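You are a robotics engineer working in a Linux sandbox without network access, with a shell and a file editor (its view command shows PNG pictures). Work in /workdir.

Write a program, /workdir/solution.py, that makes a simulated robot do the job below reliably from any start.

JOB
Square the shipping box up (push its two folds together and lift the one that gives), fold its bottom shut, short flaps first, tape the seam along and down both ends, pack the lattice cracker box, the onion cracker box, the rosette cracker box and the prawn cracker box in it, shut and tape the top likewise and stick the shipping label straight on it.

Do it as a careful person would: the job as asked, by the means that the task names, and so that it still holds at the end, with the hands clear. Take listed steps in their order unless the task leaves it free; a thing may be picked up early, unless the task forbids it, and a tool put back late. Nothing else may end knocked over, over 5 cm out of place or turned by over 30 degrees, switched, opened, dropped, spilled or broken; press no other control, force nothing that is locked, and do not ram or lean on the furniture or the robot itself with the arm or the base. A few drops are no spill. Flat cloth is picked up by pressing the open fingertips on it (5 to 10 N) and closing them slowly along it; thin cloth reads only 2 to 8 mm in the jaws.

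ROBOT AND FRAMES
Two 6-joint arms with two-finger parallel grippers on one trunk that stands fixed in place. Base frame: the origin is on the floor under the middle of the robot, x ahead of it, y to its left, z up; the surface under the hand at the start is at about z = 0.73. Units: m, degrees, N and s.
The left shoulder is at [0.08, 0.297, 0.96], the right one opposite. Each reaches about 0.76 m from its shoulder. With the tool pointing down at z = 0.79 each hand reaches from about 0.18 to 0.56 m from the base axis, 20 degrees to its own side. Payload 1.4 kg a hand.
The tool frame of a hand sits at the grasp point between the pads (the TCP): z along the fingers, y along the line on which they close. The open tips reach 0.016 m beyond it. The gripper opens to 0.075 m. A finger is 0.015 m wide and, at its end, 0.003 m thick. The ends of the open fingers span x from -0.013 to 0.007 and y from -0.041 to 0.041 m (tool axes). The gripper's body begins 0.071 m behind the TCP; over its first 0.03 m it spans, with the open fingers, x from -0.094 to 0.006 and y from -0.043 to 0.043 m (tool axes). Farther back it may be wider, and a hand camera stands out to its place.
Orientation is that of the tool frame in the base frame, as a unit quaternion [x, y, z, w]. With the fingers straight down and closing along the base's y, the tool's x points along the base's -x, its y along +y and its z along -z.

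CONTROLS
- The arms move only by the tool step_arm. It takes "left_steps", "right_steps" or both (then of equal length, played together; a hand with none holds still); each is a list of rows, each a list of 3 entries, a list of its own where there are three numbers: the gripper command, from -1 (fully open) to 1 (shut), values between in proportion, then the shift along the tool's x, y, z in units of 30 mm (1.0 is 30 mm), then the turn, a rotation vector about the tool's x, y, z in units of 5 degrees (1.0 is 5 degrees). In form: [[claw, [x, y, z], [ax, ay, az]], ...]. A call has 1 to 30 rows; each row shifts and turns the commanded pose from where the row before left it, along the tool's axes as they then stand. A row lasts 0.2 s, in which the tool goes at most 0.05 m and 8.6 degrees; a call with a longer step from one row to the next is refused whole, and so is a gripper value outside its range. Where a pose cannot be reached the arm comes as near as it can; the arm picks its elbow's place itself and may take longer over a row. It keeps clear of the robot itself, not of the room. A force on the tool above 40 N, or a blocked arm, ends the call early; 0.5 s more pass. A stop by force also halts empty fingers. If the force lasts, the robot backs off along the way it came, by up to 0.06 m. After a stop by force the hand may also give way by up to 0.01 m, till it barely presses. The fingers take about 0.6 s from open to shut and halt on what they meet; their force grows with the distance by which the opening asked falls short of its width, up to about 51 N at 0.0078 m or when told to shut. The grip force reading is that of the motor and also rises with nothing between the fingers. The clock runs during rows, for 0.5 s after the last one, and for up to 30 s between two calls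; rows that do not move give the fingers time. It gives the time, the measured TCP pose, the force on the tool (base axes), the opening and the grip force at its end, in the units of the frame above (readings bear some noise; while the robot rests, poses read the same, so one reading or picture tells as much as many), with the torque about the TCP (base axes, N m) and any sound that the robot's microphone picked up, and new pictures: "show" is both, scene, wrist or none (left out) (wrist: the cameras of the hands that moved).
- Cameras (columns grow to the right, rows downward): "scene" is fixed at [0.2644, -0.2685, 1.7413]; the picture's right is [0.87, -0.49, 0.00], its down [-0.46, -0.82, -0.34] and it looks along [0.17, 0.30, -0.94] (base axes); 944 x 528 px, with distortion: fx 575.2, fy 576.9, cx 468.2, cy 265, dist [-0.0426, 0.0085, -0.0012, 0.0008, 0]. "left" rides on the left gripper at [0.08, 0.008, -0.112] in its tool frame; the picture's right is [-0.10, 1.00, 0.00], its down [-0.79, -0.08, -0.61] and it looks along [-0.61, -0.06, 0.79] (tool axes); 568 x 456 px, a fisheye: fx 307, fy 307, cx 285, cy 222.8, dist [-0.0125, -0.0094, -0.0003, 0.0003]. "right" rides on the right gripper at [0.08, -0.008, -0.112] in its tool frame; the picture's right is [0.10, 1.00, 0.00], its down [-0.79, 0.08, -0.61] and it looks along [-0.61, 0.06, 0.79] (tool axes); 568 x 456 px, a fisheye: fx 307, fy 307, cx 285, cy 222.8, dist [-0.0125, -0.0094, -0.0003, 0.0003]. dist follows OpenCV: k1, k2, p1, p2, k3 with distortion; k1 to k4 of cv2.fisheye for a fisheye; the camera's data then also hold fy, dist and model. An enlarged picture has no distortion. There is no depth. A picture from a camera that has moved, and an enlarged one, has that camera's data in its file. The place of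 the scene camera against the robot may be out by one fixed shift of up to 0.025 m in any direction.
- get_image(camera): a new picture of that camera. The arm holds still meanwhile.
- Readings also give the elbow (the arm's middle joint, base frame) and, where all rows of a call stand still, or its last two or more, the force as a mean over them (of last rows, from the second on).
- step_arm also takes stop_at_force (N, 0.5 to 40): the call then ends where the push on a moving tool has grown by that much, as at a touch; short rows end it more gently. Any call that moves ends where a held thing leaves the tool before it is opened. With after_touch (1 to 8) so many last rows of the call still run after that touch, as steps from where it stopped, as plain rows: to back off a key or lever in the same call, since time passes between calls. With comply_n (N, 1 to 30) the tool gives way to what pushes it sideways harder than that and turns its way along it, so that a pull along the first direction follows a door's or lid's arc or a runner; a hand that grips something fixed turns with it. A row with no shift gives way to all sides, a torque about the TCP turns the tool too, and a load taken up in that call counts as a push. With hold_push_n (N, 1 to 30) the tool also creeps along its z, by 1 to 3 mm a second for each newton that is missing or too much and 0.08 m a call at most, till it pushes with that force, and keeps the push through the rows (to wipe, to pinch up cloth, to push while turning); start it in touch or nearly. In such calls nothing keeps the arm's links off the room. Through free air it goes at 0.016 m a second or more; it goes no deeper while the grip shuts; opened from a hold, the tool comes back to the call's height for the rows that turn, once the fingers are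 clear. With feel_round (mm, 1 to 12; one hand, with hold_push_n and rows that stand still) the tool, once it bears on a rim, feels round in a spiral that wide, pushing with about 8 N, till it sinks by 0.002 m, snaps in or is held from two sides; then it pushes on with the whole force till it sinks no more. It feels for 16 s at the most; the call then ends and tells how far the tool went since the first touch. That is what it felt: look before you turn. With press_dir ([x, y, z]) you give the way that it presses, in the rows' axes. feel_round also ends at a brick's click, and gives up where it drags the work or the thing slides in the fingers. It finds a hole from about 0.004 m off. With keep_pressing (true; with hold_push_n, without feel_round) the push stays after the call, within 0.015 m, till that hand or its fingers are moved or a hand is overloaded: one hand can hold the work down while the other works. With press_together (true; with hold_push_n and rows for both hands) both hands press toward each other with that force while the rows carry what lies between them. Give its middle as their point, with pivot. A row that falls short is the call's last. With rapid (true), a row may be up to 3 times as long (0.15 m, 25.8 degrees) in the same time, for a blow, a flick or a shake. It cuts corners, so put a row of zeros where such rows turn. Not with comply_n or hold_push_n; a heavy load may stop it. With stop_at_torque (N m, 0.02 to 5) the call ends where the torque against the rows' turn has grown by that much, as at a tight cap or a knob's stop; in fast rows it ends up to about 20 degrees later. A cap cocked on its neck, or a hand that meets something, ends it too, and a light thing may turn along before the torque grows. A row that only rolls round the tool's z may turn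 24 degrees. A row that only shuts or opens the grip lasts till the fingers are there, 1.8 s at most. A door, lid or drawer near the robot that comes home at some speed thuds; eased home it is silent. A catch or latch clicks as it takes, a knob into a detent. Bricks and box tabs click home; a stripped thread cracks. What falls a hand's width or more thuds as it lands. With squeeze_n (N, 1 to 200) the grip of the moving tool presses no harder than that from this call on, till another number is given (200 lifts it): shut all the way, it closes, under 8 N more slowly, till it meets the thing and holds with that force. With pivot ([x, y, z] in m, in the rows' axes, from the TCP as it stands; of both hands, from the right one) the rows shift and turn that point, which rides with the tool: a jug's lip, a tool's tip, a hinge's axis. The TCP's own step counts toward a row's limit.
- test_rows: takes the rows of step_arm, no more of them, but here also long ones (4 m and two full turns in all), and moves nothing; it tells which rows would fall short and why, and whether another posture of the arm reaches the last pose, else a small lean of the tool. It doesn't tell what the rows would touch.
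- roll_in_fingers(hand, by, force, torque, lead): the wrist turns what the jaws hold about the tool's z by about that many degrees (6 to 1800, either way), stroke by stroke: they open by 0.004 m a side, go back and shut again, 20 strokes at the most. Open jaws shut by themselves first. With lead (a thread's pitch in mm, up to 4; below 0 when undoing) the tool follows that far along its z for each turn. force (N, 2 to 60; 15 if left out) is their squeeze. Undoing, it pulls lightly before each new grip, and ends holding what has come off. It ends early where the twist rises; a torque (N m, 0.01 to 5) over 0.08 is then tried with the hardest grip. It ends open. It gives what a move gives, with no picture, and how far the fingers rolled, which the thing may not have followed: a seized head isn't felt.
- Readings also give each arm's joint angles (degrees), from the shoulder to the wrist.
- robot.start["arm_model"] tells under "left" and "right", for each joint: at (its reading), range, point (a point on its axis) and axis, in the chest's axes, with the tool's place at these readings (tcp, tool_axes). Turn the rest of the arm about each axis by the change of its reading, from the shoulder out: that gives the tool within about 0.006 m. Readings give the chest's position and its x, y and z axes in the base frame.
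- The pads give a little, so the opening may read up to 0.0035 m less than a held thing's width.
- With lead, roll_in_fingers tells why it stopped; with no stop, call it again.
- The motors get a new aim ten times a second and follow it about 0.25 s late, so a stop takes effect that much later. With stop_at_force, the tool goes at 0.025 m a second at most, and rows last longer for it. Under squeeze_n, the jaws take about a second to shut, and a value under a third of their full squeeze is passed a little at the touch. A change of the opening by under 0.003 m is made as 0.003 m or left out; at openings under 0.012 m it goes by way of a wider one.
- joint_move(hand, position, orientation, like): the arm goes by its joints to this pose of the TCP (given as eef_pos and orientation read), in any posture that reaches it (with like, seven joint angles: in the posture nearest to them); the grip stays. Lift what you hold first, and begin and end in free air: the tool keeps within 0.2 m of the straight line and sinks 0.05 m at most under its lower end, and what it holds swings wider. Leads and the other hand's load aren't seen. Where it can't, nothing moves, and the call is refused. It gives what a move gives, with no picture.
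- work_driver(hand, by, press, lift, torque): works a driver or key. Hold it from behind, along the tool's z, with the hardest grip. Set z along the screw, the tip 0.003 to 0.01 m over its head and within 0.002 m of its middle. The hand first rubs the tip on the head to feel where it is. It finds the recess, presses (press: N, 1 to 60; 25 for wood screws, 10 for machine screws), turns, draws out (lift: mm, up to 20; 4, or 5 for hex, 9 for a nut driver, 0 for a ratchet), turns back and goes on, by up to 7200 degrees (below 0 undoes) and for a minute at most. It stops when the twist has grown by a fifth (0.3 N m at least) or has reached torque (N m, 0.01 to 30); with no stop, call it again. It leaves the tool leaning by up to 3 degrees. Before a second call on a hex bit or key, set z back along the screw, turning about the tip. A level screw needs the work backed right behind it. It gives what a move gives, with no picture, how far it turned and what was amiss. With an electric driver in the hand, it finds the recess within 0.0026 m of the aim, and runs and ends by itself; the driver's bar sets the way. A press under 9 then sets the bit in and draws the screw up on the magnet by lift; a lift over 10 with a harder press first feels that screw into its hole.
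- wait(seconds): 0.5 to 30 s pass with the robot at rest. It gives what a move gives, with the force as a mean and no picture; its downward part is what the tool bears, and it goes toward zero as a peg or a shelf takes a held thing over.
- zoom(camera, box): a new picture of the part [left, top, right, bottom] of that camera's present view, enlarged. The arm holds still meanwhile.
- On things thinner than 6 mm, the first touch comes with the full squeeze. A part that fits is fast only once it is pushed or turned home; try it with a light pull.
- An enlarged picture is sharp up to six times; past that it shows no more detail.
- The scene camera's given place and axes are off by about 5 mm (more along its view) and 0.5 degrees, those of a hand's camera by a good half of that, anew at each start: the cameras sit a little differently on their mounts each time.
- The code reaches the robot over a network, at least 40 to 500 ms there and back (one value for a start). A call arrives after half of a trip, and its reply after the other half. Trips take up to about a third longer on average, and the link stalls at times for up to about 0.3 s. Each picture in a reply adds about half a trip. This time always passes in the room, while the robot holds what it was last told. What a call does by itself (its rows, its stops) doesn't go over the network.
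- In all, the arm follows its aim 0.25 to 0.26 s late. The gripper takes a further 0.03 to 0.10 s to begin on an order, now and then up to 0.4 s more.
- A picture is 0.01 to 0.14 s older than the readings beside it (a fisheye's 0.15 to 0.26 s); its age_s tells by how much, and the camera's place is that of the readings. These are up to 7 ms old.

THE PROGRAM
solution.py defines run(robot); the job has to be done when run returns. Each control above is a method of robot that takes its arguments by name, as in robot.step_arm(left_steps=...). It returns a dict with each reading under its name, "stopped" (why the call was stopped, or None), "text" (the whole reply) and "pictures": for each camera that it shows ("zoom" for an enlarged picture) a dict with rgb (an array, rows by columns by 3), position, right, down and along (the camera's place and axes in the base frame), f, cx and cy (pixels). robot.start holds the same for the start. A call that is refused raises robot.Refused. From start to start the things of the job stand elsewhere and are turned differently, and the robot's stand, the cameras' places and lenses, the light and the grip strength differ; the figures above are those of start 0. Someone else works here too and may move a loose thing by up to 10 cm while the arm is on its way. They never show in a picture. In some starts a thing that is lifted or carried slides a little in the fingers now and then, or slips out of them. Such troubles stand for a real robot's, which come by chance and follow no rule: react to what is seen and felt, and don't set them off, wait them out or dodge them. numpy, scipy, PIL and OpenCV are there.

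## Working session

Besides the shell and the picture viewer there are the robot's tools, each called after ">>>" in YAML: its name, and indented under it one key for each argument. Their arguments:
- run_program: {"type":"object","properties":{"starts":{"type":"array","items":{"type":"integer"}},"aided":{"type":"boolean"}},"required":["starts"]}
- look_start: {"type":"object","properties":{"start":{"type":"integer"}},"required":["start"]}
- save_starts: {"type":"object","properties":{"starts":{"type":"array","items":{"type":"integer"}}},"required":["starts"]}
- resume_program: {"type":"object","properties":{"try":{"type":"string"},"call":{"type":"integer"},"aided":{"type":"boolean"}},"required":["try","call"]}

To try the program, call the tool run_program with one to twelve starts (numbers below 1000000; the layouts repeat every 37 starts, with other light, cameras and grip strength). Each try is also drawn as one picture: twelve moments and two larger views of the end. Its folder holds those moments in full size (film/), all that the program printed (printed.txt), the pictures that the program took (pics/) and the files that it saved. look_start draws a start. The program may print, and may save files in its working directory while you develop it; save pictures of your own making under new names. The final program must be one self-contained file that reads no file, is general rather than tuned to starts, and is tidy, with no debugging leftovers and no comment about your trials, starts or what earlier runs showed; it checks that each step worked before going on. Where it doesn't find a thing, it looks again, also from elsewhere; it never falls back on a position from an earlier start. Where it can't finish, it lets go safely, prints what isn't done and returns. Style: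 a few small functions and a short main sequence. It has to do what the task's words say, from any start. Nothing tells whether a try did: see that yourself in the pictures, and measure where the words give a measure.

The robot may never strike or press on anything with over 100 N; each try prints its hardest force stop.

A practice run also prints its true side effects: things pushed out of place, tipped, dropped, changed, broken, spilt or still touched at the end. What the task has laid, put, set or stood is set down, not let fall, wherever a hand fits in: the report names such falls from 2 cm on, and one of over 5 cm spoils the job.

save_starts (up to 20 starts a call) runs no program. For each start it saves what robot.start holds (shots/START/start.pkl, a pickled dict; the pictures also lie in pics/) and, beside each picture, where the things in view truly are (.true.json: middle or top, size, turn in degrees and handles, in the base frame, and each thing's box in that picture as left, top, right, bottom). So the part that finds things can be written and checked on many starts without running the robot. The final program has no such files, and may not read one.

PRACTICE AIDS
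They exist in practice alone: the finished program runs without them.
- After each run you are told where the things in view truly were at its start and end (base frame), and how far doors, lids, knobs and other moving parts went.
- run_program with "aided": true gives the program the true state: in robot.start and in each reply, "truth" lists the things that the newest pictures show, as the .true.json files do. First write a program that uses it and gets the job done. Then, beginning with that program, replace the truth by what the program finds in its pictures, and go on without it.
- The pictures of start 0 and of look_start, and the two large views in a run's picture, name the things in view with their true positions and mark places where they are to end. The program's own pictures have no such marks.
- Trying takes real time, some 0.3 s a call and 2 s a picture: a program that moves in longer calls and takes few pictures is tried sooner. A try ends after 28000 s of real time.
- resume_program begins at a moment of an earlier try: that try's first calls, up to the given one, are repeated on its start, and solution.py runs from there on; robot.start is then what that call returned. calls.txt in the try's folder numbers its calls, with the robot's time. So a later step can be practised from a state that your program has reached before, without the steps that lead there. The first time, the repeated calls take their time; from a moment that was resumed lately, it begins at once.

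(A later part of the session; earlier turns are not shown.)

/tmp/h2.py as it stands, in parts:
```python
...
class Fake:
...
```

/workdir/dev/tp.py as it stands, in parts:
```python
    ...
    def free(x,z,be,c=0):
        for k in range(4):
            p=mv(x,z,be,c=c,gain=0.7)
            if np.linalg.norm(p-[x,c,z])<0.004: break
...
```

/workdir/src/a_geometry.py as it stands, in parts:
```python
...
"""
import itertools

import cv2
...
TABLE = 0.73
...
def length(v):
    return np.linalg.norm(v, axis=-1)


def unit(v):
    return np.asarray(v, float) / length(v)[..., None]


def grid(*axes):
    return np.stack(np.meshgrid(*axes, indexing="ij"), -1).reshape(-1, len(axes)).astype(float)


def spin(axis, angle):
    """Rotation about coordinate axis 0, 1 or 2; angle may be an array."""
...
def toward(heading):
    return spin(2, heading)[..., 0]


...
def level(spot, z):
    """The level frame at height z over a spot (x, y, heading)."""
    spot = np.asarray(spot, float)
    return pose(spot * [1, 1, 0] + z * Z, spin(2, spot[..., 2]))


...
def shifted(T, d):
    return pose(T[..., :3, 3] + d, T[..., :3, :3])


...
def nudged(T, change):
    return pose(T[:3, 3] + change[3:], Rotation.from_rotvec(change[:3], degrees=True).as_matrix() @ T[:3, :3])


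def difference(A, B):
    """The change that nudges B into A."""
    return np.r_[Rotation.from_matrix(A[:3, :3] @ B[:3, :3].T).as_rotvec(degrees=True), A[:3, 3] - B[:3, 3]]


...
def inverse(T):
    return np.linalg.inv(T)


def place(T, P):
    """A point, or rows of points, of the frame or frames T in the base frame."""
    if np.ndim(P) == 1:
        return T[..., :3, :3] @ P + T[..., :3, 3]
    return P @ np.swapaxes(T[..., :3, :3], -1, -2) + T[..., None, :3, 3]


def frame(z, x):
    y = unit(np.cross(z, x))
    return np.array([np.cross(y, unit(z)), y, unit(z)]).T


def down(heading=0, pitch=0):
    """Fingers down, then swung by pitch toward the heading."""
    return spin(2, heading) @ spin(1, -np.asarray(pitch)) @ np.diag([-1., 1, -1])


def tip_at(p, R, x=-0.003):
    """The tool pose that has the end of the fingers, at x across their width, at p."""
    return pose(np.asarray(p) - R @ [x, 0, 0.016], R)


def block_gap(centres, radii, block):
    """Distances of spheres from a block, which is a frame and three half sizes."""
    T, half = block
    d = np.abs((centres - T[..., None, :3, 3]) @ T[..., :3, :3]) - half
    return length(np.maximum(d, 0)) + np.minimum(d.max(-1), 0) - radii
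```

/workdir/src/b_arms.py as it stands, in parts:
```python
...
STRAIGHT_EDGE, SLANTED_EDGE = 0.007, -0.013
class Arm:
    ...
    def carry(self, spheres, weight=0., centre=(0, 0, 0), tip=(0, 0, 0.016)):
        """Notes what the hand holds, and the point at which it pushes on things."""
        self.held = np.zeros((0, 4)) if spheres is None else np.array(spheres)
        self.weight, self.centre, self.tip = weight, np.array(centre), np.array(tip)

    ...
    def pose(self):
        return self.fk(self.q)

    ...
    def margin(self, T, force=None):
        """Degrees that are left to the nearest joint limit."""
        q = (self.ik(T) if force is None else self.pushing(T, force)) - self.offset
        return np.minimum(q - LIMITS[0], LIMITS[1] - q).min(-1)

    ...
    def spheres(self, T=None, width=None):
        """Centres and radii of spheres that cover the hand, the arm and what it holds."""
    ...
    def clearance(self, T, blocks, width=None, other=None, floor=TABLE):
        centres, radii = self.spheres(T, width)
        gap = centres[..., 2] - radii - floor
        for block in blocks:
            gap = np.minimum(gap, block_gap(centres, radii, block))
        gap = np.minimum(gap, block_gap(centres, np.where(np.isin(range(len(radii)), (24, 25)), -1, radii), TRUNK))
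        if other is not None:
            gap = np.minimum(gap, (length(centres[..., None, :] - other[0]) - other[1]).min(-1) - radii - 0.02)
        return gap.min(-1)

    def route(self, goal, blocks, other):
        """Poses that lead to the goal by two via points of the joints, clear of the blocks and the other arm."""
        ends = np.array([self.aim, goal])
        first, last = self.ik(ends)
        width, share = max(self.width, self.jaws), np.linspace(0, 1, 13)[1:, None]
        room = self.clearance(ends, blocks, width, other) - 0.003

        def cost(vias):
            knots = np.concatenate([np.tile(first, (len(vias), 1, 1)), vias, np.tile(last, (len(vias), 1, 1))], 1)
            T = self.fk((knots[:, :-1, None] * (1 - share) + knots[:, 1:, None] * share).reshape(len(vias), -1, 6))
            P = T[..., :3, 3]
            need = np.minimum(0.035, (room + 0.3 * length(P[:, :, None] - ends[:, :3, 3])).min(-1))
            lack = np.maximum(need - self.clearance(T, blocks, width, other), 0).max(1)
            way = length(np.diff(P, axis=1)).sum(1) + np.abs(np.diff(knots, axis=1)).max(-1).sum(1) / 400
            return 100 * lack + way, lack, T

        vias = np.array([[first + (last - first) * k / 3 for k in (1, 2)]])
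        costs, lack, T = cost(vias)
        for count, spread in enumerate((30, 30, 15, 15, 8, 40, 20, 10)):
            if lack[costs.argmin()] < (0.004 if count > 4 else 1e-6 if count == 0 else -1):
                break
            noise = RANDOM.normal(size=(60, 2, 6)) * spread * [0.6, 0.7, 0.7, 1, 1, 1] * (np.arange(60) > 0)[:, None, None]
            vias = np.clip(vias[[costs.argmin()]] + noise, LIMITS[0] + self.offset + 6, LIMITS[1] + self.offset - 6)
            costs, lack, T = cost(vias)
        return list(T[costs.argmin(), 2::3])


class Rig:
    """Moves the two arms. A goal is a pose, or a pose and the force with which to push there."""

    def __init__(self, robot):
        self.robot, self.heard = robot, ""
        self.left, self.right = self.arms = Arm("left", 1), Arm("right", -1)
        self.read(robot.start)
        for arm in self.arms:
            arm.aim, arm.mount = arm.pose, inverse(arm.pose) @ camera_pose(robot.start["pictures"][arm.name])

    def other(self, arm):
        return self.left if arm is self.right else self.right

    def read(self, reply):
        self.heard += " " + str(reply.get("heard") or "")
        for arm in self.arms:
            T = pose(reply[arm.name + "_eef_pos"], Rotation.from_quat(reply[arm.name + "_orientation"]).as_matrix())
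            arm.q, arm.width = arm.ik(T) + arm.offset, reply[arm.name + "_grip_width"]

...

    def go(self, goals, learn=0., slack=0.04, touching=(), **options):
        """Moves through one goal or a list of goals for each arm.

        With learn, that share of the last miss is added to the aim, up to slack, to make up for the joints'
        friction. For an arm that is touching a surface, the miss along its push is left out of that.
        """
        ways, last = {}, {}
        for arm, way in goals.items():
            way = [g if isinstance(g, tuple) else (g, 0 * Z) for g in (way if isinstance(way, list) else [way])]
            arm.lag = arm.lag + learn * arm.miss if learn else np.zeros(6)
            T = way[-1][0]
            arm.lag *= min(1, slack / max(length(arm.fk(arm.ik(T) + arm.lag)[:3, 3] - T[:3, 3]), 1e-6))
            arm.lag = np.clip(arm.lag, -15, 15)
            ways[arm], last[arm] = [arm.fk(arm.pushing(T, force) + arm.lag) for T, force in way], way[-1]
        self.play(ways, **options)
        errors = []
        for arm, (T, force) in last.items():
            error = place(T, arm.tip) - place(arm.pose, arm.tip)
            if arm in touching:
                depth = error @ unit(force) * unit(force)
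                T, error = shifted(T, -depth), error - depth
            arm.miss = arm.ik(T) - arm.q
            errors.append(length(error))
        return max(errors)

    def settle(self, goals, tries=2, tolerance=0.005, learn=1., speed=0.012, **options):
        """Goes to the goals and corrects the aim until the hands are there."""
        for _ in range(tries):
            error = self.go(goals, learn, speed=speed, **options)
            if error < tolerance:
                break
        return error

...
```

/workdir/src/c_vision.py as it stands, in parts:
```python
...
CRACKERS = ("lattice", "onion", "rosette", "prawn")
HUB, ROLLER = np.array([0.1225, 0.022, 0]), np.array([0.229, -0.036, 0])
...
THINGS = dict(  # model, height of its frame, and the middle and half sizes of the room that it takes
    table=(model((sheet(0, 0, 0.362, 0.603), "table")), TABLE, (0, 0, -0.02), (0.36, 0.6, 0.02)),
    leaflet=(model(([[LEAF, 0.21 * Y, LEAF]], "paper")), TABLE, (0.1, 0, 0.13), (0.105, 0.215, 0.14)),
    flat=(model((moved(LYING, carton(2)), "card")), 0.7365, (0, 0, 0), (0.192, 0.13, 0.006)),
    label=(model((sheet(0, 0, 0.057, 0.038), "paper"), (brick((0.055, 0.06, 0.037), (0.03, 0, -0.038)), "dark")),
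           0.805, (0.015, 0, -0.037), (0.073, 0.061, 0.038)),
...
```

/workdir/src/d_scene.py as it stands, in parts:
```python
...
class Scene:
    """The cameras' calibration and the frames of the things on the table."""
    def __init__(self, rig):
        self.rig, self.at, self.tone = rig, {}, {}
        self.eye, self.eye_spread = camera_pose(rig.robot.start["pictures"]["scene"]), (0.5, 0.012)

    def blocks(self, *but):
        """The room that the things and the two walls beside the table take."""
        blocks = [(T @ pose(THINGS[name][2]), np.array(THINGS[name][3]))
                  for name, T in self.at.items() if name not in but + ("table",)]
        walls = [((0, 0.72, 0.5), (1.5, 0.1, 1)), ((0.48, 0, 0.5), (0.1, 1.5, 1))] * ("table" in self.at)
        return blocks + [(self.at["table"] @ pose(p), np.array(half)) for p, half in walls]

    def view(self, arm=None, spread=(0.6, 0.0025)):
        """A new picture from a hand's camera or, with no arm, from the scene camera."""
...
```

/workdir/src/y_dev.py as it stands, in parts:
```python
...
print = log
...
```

View /workdir/runs/085_start28/film.png

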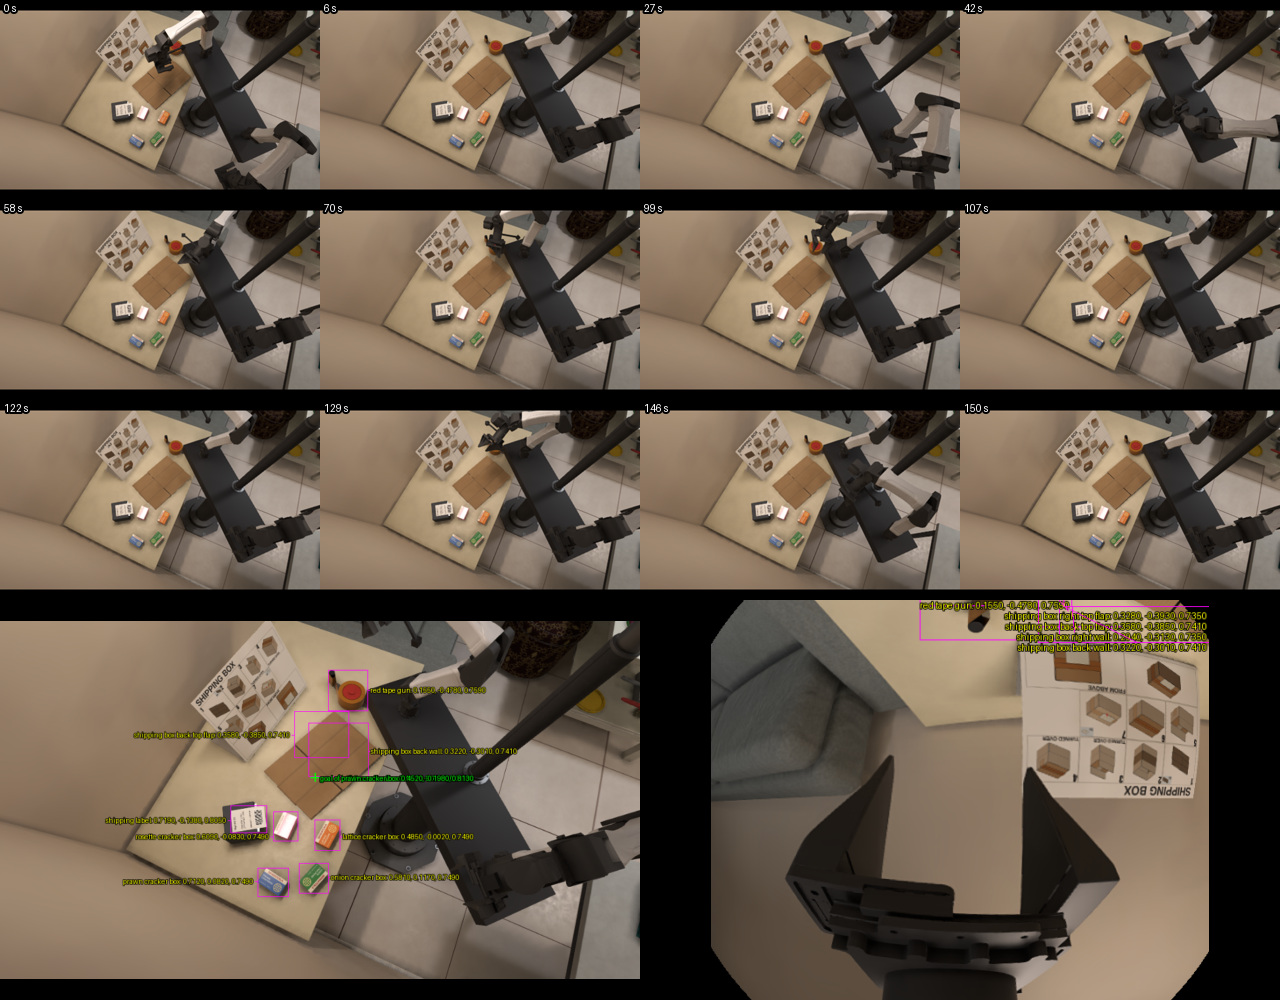

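```bash
cd /workdir
cat > src/e_poses.py <<'E'

# ---------------------------------------------------------------- hand poses in the box's frame
# Side 1 is the left hand and the left end of the box, side -1 the right.

STANDING, UPRIGHT, ON_END = 0.861, 0.786, 0.844
LID = 0.055


def inward(side):
    return 90 - 90 * side


def flap_grip(side, wall, angle=0., along=0.065, pitch=40):
    """A grip on the near (-1) or far (1) upper flap, by the end on this side."""
    hinge = pose((0, 0.082 * wall, 0.051), spin(0, wall * angle))
    return hinge @ pose((-side * along, 0, 0.06), down(inward(side), pitch))


def end_grip(side, angle=0.):
    """A grip on the very end of the far flap, which leaves the box's top free."""
    return flap_grip(side, 1, angle, 0.092, 74)


def on_flap(heading, angle, reach, aside, lean, tilt=0.):
    """Fingertips on the outside of the upper flap that folds toward the heading."""
    hinge = (-0.11, 0, 0.047) if heading % 180 == 0 else (-0.082, 0, 0.051)
    point = spin(2, heading) @ (hinge + spin(1, angle) @ [-0.002, 0, reach])
    return tip_at(point + aside, spin(0, tilt) @ down(heading, lean), np.interp(angle, (30, 90), (SLANTED_EDGE, STRAIGHT_EDGE)))


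def on_short_flap(side, angle, aside=0.):
    """Two fingertips, which take a short flap down into the box."""
    stages = (0, 45, 80, 100, 140, 165)
    reach, y, lean, tilt = (np.interp(angle, stages, values) for values in (
        (0.062, 0.067, 0.063, 0.061, 0.058, 0.058), (aside, aside, 0, 0.004, 0.012, 0.012),
        (28, 36, 38, 38, 24, 10), (12, 12, 7, 7, 12, 12)))
    return on_flap(inward(side), angle, reach, y * Y, lean, tilt)


def holding_short_flap(angle):
    """The right hand's shut fingers, which keep to the near half of their flap."""
    reach, y, lean = (np.interp(angle, (0, 45, 60, 95), values) for values in (
        (0.062, 0.067, 0.065, 0.054), (0, 0, -0.009, -0.02), (30, 38, 40, 48)))
    return on_flap(180, angle, reach, y * Y, lean)


def on_near_flap(angle):
    reach, x, lean = (np.interp(angle, (0, 50, 85), values) for values in ((0.062, 0.065, 0.056), (0, 0, 0.04), (22, 38, 40)))
    return on_flap(90, angle, reach, x * X, lean)


def on_far_flap(angle, width):
    """The left hand's far finger on the far flap; its other finger comes down on the near flap."""
    reach = np.interp(angle, (30, 90), (0.064, 0.06)) * toward(angle)
    return tip_at((-0.055, 0.082 - reach[1] - width / 2, 0.053 + reach[0]), down(0, 45), 0.003)


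def on_right_wall(shear):
    return tip_at((0.112, -0.08, 0.022) + 0.125 * toward(shear), down(172, 60), SLANTED_EDGE)


def on_lid(z):
    """The left hand flat on the far flap, out of the tape gun's way."""
    return tip_at((-0.02, 0.058, LID + z), down(-55, 72), STRAIGHT_EDGE)


def rolling(x, z, tilt, y=0.):
    """The gun's frame with its roller at x, y and z over the lid, and the handle leading to the left by tilt."""
    R = spin(1, -tilt) @ np.array([[0, 1, 0], [0, 0, -1], [-1, 0, 0]])
    return pose(np.array([x, y, LID + z]) - R @ ROLLER, R)


def in_box(x, y, z, lean=0.):
    """The left hand with a cracker box whose middle is at x, y, z."""
    return pose((x, y, z), spin(0, lean)) @ CRACKER_GRIP


def clamp(side, roll):
    """Shut fingers on a long wall, opposite the frame's origin; roll is their direction about the y axis."""
    e, d = -side * Y, -spin(1, roll)[:, 2]
    return tip_at(-0.082 * e, frame(0.9 * e + 0.44 * d, 0.9 * d - 0.44 * e), SLANTED_EDGE)


def at_fold(side, x, z=0.):
    """In the flat box's frame: shut fingers beside a fold, with their tips z over the table."""
    return tip_at((-side * x, 0, z - 0.0065), spin(1, -side * (16 + 2 * side)) @ down(90))


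def flat_hand(pitch, roll=1):
    """Fingers that point along x and close vertically."""
    return down(0, pitch) @ spin(2, 90 * roll)


CRACKER_GRIP = pose((0.018, 0, 0.003), down(0, 43))
TAPING_GRIP = pose((0.04, 0, -0.004), down(180, -10))
E
cat > /tmp/p1.py <<'E'
exec(open('/tmp/h2.py').read())
LAY=pickle.load(open('/tmp/layouts.pkl','rb')); LAY[31]['table']=np.array([0.357,-0.38,-45]); LAY[31]['leaflet']=np.array([0.44,-0.53,-45]); LAY[36]['leaflet']=np.array([0.55,-0.42,-41])
for n,(x,y,a) in {6:(0.037,-0.524,-14),21:(0.076,-0.527,-23),28:(0.155,-0.478,-41),31:(0.108,-0.497,-45)}.items(): LAY[n]['gun']=np.r_[(np.array([x,y,0])+spin(2,a)@[-0.0934,-0.017,0])[:2],a]
def mk(n):
    s=Scene(Rig(Fake(n))); s.at={k:level(v,THINGS[k][1]) for k,v in LAY[n].items()}; return s
E
cat > /tmp/p2.py <<'E'
exec(open('/tmp/p1.py').read())
print(np.round(rolling(0,0,20),2))
def ease(s,arm,T,F,w,blocks):
    m=arm.margin(T,F); k=m>-8
    m[k]=np.minimum(m[k],500*arm.clearance(T[k],blocks,w,floor=TABLE-0.04)); return m
def room(s,B,blocks):
    P=place(B,grid((-0.11,-0.04,0.04,0.11),(-0.08,0,0.08),[0]))*[1,1,0]+0.75*Z
    g=np.min([block_gap(P,0,b).min(-1) for b in blocks],0)
    on=((0.362,0.603)-np.abs(place(inverse(s.at['table']),P.reshape(-1,3))[:,:2])).min(-1).reshape(len(B),-1).min(-1)
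    return 500*np.minimum(g,on+0.03)
def plan(s,z,heads,needs,but):
    blocks=s.blocks(*but); sp=grid(np.arange(0.26,0.58,0.015),np.arange(-0.34,0.12,0.015),heads); B=level(sp,z); sc=room(s,B,blocks); why=np.full(len(sp),-1)
    for i,(arm,T,F,w,gun) in enumerate(needs):
        k=sc>-8
        if gun: H=inverse(TAPING_GRIP); arm.carry([[*place(H,HUB),0.06],[*place(H,ROLLER),0.02]],5,place(H,(0.11,0.005,0)),place(H,ROLLER))
        e=ease(s,arm,B[k]@T,B[k][:,:3,:3]@F,w,blocks); why[np.flatnonzero(k)[e<sc[k]]]=i; sc[k]=np.minimum(sc[k],e); arm.carry(None)
    i=sc.argmax(); return f'({sp[i,0]:.2f},{sp[i,1]:.2f},{sp[i,2]:.0f}){sc[i]:.0f}#{why[i]}'
for n in map(int,sys.argv[1:]):
    s=mk(n); L,R=s.rig.arms; O=0*Z
    deep=lambda a:[(a,on_short_flap(a.side,0),O,.06,0),(a,on_short_flap(a.side,60),a.side*4*X-6*Z,.06,0),(a,on_short_flap(a.side,165),-4*a.side*X,.06,0)]
    bot=[(L,flap_grip(1,-1),O,.06,0),(R,shifted(on_right_wall(45),0.03*X),O,0,0),(R,end_grip(-1),O,.06,0),(L,end_grip(1),O,.06,0),(L,end_grip(1,58),O,.06,0)]+deep(R)+deep(L)
    top=[(R,flap_grip(-1,-1),O,.06,0),(L,end_grip(1),O,.06,0),(L,end_grip(1,58),O,.06,0),(R,holding_short_flap(0),O,0,0),(R,holding_short_flap(97),-6*Z,0,0)]+deep(L)
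    H=TAPING_GRIP
    tape=[(L,end_grip(1,58),O,0,0),(L,end_grip(1,28),O,0,0),(R,on_near_flap(0),O,.06,0),(R,on_near_flap(90),-11*Z,.06,0),(L,on_far_flap(15,.06),O,.06,0),(L,on_far_flap(88,.044),-12*Z,.044,0),(L,on_lid(0),-14*Z,0,0),
      (R,rolling(0.145,-0.05,-15)@H,O,0,1),(R,rolling(0.14,0.03,-15)@H,O,0,1),(R,rolling(0,0.012,0)@H,-7*Z,0,1),(R,rolling(-0.09,0.012,50)@H,-5*Z,0,1),(R,rolling(-0.15,-0.055,50)@H,O,0,1),(R,rolling(-0.125,-0.055,32)@H,4*X,0,1)]
    pack=[(L,in_box(0.045,0,0.175),O,.054,0),(L,in_box(0.058,0.044,-0.02,8),O,.063,0),(L,in_box(0.058,-0.044,-0.02,-8),O,.063,0),(R,flap_grip(-1,-1),O,.06,0)]
    o=''
    for name,z,heads,needs in(('bot',STANDING,range(-125,-40,7),bot),('tapeB',STANDING,range(-80,10,6),tape),('pack',UPRIGHT,range(-110,-20,7),pack),('top',UPRIGHT,range(-125,-40,7),top),('tapeT',UPRIGHT,range(-80,10,6),tape)):
        o+=f' {name}'+plan(s,z,heads,needs,('flat','gun')+CRACKERS)
        if name in('bot','pack'): o+='/'+plan(s,z,heads,needs,('flat','gun')).split(')')[1]
    print(n,o,flush=True)
E
cd /tmp; time python3 p2.py 25 0 10 29 6 9 18 21 22 23 28 31 34 36
```

```text
[[ 0.34  0.94  0.   -0.04]
 [ 0.    0.   -1.    0.  ]
 [-0.94  0.34  0.    0.28]
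 [ 0.    0.    0.    1.  ]]
25  bot(0.46,0.01,-90)15#3/15#3 tapeB(0.50,-0.13,-44)12#7 pack(0.49,0.07,-82)30#1/22#-1 top(0.46,-0.11,-90)22#-1 tapeT(0.50,-0.14,-44)16#11
0  bot(0.35,0.01,-90)16#3/15#2 tapeB(0.43,-0.13,-50)28#0 pack(0.34,-0.11,-96)30#1/30#1 top(0.40,-0.17,-97)25#1 tapeT(0.44,-0.17,-56)16#11
10  bot(0.35,0.01,-90)16#3/12#1 tapeB(0.38,-0.16,-62)23#11 pack(0.32,-0.13,-89)30#1/26#0 top(0.34,-0.20,-104)23#3 tapeT(0.40,-0.22,-62)9#6
29  bot(0.44,0.01,-90)15#3/14#1 tapeB(0.50,-0.01,-44)19#-1 pack(0.47,0.05,-89)30#1/13#-1 top(0.46,-0.11,-90)23#-1 tapeT(0.52,-0.11,-44)18#0
6  bot(0.40,-0.04,-97)15#3/-0#-1 tapeB(0.34,-0.14,-50)19#11 pack(0.35,-0.10,-103)29#0/19#3 top(0.34,-0.19,-104)23#1 tapeT(0.37,-0.17,-68)6#11
9  bot(0.44,-0.05,-97)15#2/9#-1 tapeB(0.44,-0.07,-38)28#0 pack(0.47,-0.02,-68)20#3/19#-1 top(0.40,-0.17,-97)25#1 tapeT(0.47,-0.07,-32)13#11
18  bot(0.44,-0.05,-97)15#2/9#-1 tapeB(0.44,-0.05,-38)26#0 pack(0.47,-0.02,-68)20#3/19#-1 top(0.40,-0.17,-97)25#1 tapeT(0.40,-0.19,-62)12#7
21  bot(0.40,-0.07,-104)13#-1/3#-1 tapeB(0.41,-0.07,-44)23#11 pack(0.40,-0.10,-89)18#0/15#-1 top(0.40,-0.17,-97)25#1 tapeT(0.46,-0.04,-32)6#7
22  bot(0.44,-0.05,-97)15#2/12#-1 tapeB(0.43,-0.11,-50)27#0 pack(0.46,-0.04,-68)19#3/18#0 top(0.40,-0.17,-97)25#1 tapeT(0.46,-0.13,-44)15#0
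23  bot(0.44,-0.05,-97)15#2/3#-1 tapeB(0.40,-0.13,-56)23#11 pack(0.40,-0.10,-89)18#-1/15#3 top(0.40,-0.17,-97)25#1 tapeT(0.40,-0.17,-62)11#0
28  bot(0.46,-0.08,-97)9#1/2#-1 tapeB(0.47,-0.10,-44)29#-1 pack(0.47,-0.05,-61)6#3/4#-1 top(0.41,-0.17,-97)24#1 tapeT(0.44,-0.16,-50)15#0
31  bot(0.37,-0.05,-104)14#1/3#1 tapeB(0.37,-0.14,-62)19#-1 pack(0.32,-0.13,-96)29#3/17#-1 top(0.32,-0.20,-104)22#3 tapeT(0.40,-0.14,-62)7#0
34  bot(0.46,-0.07,-97)6#-1/4#1 tapeB(0.46,-0.10,-38)23#-1 pack(0.47,-0.05,-61)6#3/5#-1 top(0.41,-0.17,-97)24#1 tapeT(0.47,-0.08,-44)9#0
36  bot(0.40,-0.04,-97)15#3/5#-1 tapeB(0.41,-0.07,-50)22#0 pack(0.37,-0.10,-89)30#1/24#0 top(0.40,-0.17,-97)25#1 tapeT(0.40,-0.14,-62)7#0
real	0m36.785s
user	0m44.866s
sys	0m1.252s
```

```bash
cd /workdir; python3 - <<'E'
import re
def sub(f,a,b,n=1):
    s=open(f).read(); assert s.count(a)>=1,(f,a); open(f,'w').write(s.replace(a,b) if n==0 else s.replace(a,b,n))
f='src/a_geometry.py'
sub(f,'''    return pose(T[:3, 3] + change[3:], Rotation.from_rotvec(change[:3], degrees=True).as_matrix() @ T[:3, :3])''',
'''    return pose(T[..., :3, 3] + change[..., 3:], Rotation.from_rotvec(change[..., :3], degrees=True).as_matrix() @ T[..., :3, :3])''')
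sub(f,'''    return np.r_[Rotation.from_matrix(A[:3, :3] @ B[:3, :3].T).as_rotvec(degrees=True), A[:3, 3] - B[:3, 3]]''',
'''    turn = Rotation.from_matrix((A @ inverse(B))[..., :3, :3]).as_rotvec(degrees=True)
    return np.concatenate([turn, (A - B)[..., :3, 3]], -1)''')
sub(f,'import itertools\n','import copy\nimport itertools\n')
sub(f,'''def block_gap(''','''def goal_in(frames, goal):
    """A goal is a pose, or a pose and the force with which to push there; returns both in the base frame."""
    T, force = goal if isinstance(goal, tuple) else (goal, 0 * Z)
    return frames @ T, frames[..., :3, :3] @ force


def sphere_gap(one, other):
    """Distances of one set of spheres from another."""
    return (length(one[0][..., None, :] - other[0][..., None, :, :]) - other[1]).min(-1) - one[1]


def block_gap(''')
f='src/b_arms.py'
sub(f,'''(length(centres[..., None, :] - other[0]) - other[1]).min(-1) - radii - 0.02)''','''sphere_gap((centres, radii), other) - 0.02)''')
sub(f,'''    """Moves the two arms. A goal is a pose, or a pose and the force with which to push there."""''','''    """Moves the two arms."""''')
sub(f,'''    def go(self, goals, learn=0., slack=0.04, touching=(), **options):
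        """Moves through one goal or a list of goals for each arm.
''','''    def go(self, goals, within=pose(), learn=0., slack=0.04, touching=(), **options):
        """Moves through one goal or a list of goals for each arm, and returns the larger miss.
''')
sub(f,'''[g if isinstance(g, tuple) else (g, 0 * Z) for g in (way if isinstance(way, list) else [way])]''','''[goal_in(within, goal) for goal in (way if isinstance(way, list) else [way])]''')
sub(f,'''    def settle(self, goals, tries=2, tolerance=0.005, learn=1., speed=0.012, **options):''','''    def settle(self, goals, within=pose(), tries=2, tolerance=0.005, learn=1., speed=0.012, **options):''')
sub(f,'self.go(goals, learn, speed=speed, **options)','self.go(goals, within, learn, speed=speed, **options)')
sub(f,'''    def route(self''','''    def ease(self, frames, goal, blocks, width=0.06, floor=TABLE - 0.04):
        """For a goal in each of the frames, the joints' margin or, if that is less, the clearance in steps of 2 mm."""
        T, force = goal_in(frames, goal)
        score = self.margin(T, force)
        near = score > -10
        score[near] = np.minimum(score[near], 500 * self.clearance(T[near], blocks, width, floor=floor))
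        return score

    def route(self''')
f='src/d_scene.py'
sub(f,'self.rig, self.at, self.tone = rig, {}, {}','self.rig, self.at, self.tone, self.box = rig, {}, {}, None')
sub(f,'''        return blocks + [(self.at["table"] @ pose(p), np.array(half)) for p, half in walls]
''','''        blocks += self.box.blocks() if self.box and "box" not in but else []
        return blocks + [(self.at["table"] @ pose(p), np.array(half)) for p, half in walls]

    def rate(self, frames, outline, postures, but):
        """Scores frames of a thing by its room on the table and by how easy the hands' postures at it are."""
        blocks, P = self.blocks(*but), place(frames, outline) * [1, 1, 0] + 0.75 * Z
        inside = -block_gap(P, 0, (self.at["table"], np.array([0.362, 0.603, 1])))
        score = 500 * np.min([block_gap(P, 0, block) for block in blocks] + [inside + 0.03], (0, 2))
        for posture in postures:
            for arm, goal in posture.items():
                good = score > -10
                score[good] = np.minimum(score[good], arm.ease(frames[good], goal, blocks))
        for posture in postures:
            good = score > score.max() - 15
            if len(posture) == 2:
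                pair = [arm.spheres(goal_in(frames[good], goal)[0], 0.04) for arm, goal in posture.items()]
                score[good] = np.minimum(score[good], 500 * sphere_gap(*pair).min(-1))
        return score

    def views(self, target):
        """Pictures from the scene camera and from each hand whose camera faces the target."""
        arms = [arm for arm in self.rig.arms if unit(place(inverse(arm.pose @ arm.mount), target))[2] > 0.6]
        return [self.view(arm) for arm in [None] + arms]

    def transit(self, arm, goal, width=None, but=(), **options):
        self.rig.transit(arm, goal, self.blocks(*but), width, **options)
''')
E
cat > /tmp/p3.py <<'E'
exec(open('/tmp/p1.py').read())
s=mk(25); L,R=s.rig.arms
G=copy.copy(R); H=inverse(TAPING_GRIP); G.carry([[*place(H,HUB),0.055],[*place(H,ROLLER),0.02]],5,place(H,(0.11,0.005,0)),place(H,ROLLER)); H=TAPING_GRIP
def gap(B,a,Ta,b,Tb): return round(1000*sphere_gap(a.spheres(B@Ta,0.04),b.spheres(B@Tb,0.04)).min())
for sp in((0.45,-0.08,-83),(0.45,-0.04,-95),(0.4,-0.17,-97)):
    B=level(sp,STANDING); print(sp,[gap(B,L,flap_grip(1,-1),R,on_short_flap(-1,a)) for a in(0,90,165)],gap(B,L,flap_grip(1,-1),R,on_right_wall(125)),gap(B,L,flap_grip(1,-1),R,end_grip(-1)),[gap(B,R,end_grip(-1),L,on_short_flap(1,a)) for a in(0,90,165)],gap(B,L,end_grip(1),R,end_grip(-1)),gap(B,L,end_grip(1,58),R,holding_short_flap(97)))
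for sp in((0.47,-0.12,-40),(0.43,-0.13,-50),(0.38,-0.16,-62),(0.44,-0.07,-38),(0.46,-0.04,-32)):
    B=level(sp,STANDING); print(sp,[gap(B,L,end_grip(1,f),R,on_near_flap(n)) for n,f in((0,58),(30,58),(56,28),(88,28))],gap(B,L,on_far_flap(88,.044),R,on_near_flap(90)),gap(B,L,on_far_flap(88,.044),G,rolling(0.015,0.012,0)@H),[gap(B,L,on_lid(0),G,rolling(*k)@H) for k in((-0.075,0.012,48),(-0.13,0.012,50),(-0.125,-0.055,50),(-0.125,-0.055,25))])
E
cd /tmp; python3 p3.py
```

```text
(0.45, -0.08, -83) [127, 69, 60] 118 168 [184, 110, 93] 148 119
(0.45, -0.04, -95) [127, 69, 60] 118 168 [184, 110, 93] 148 119
(0.4, -0.17, -97) [127, 69, 60] 118 168 [184, 110, 93] 148 119
(0.47, -0.12, -40) [98, 81, 80, 99] 49 44 [34, 64, 65, 32]
(0.43, -0.13, -50) [98, 81, 80, 99] 49 44 [34, 64, 65, 32]
(0.38, -0.16, -62) [98, 81, 80, 99] 49 44 [34, 30, 52, 32]
(0.44, -0.07, -38) [98, 81, 80, 99] 49 44 [34, 64, 65, 32]
(0.46, -0.04, -32) [98, 81, 80, 99] 49 44 [34, 64, 65, 32]
```

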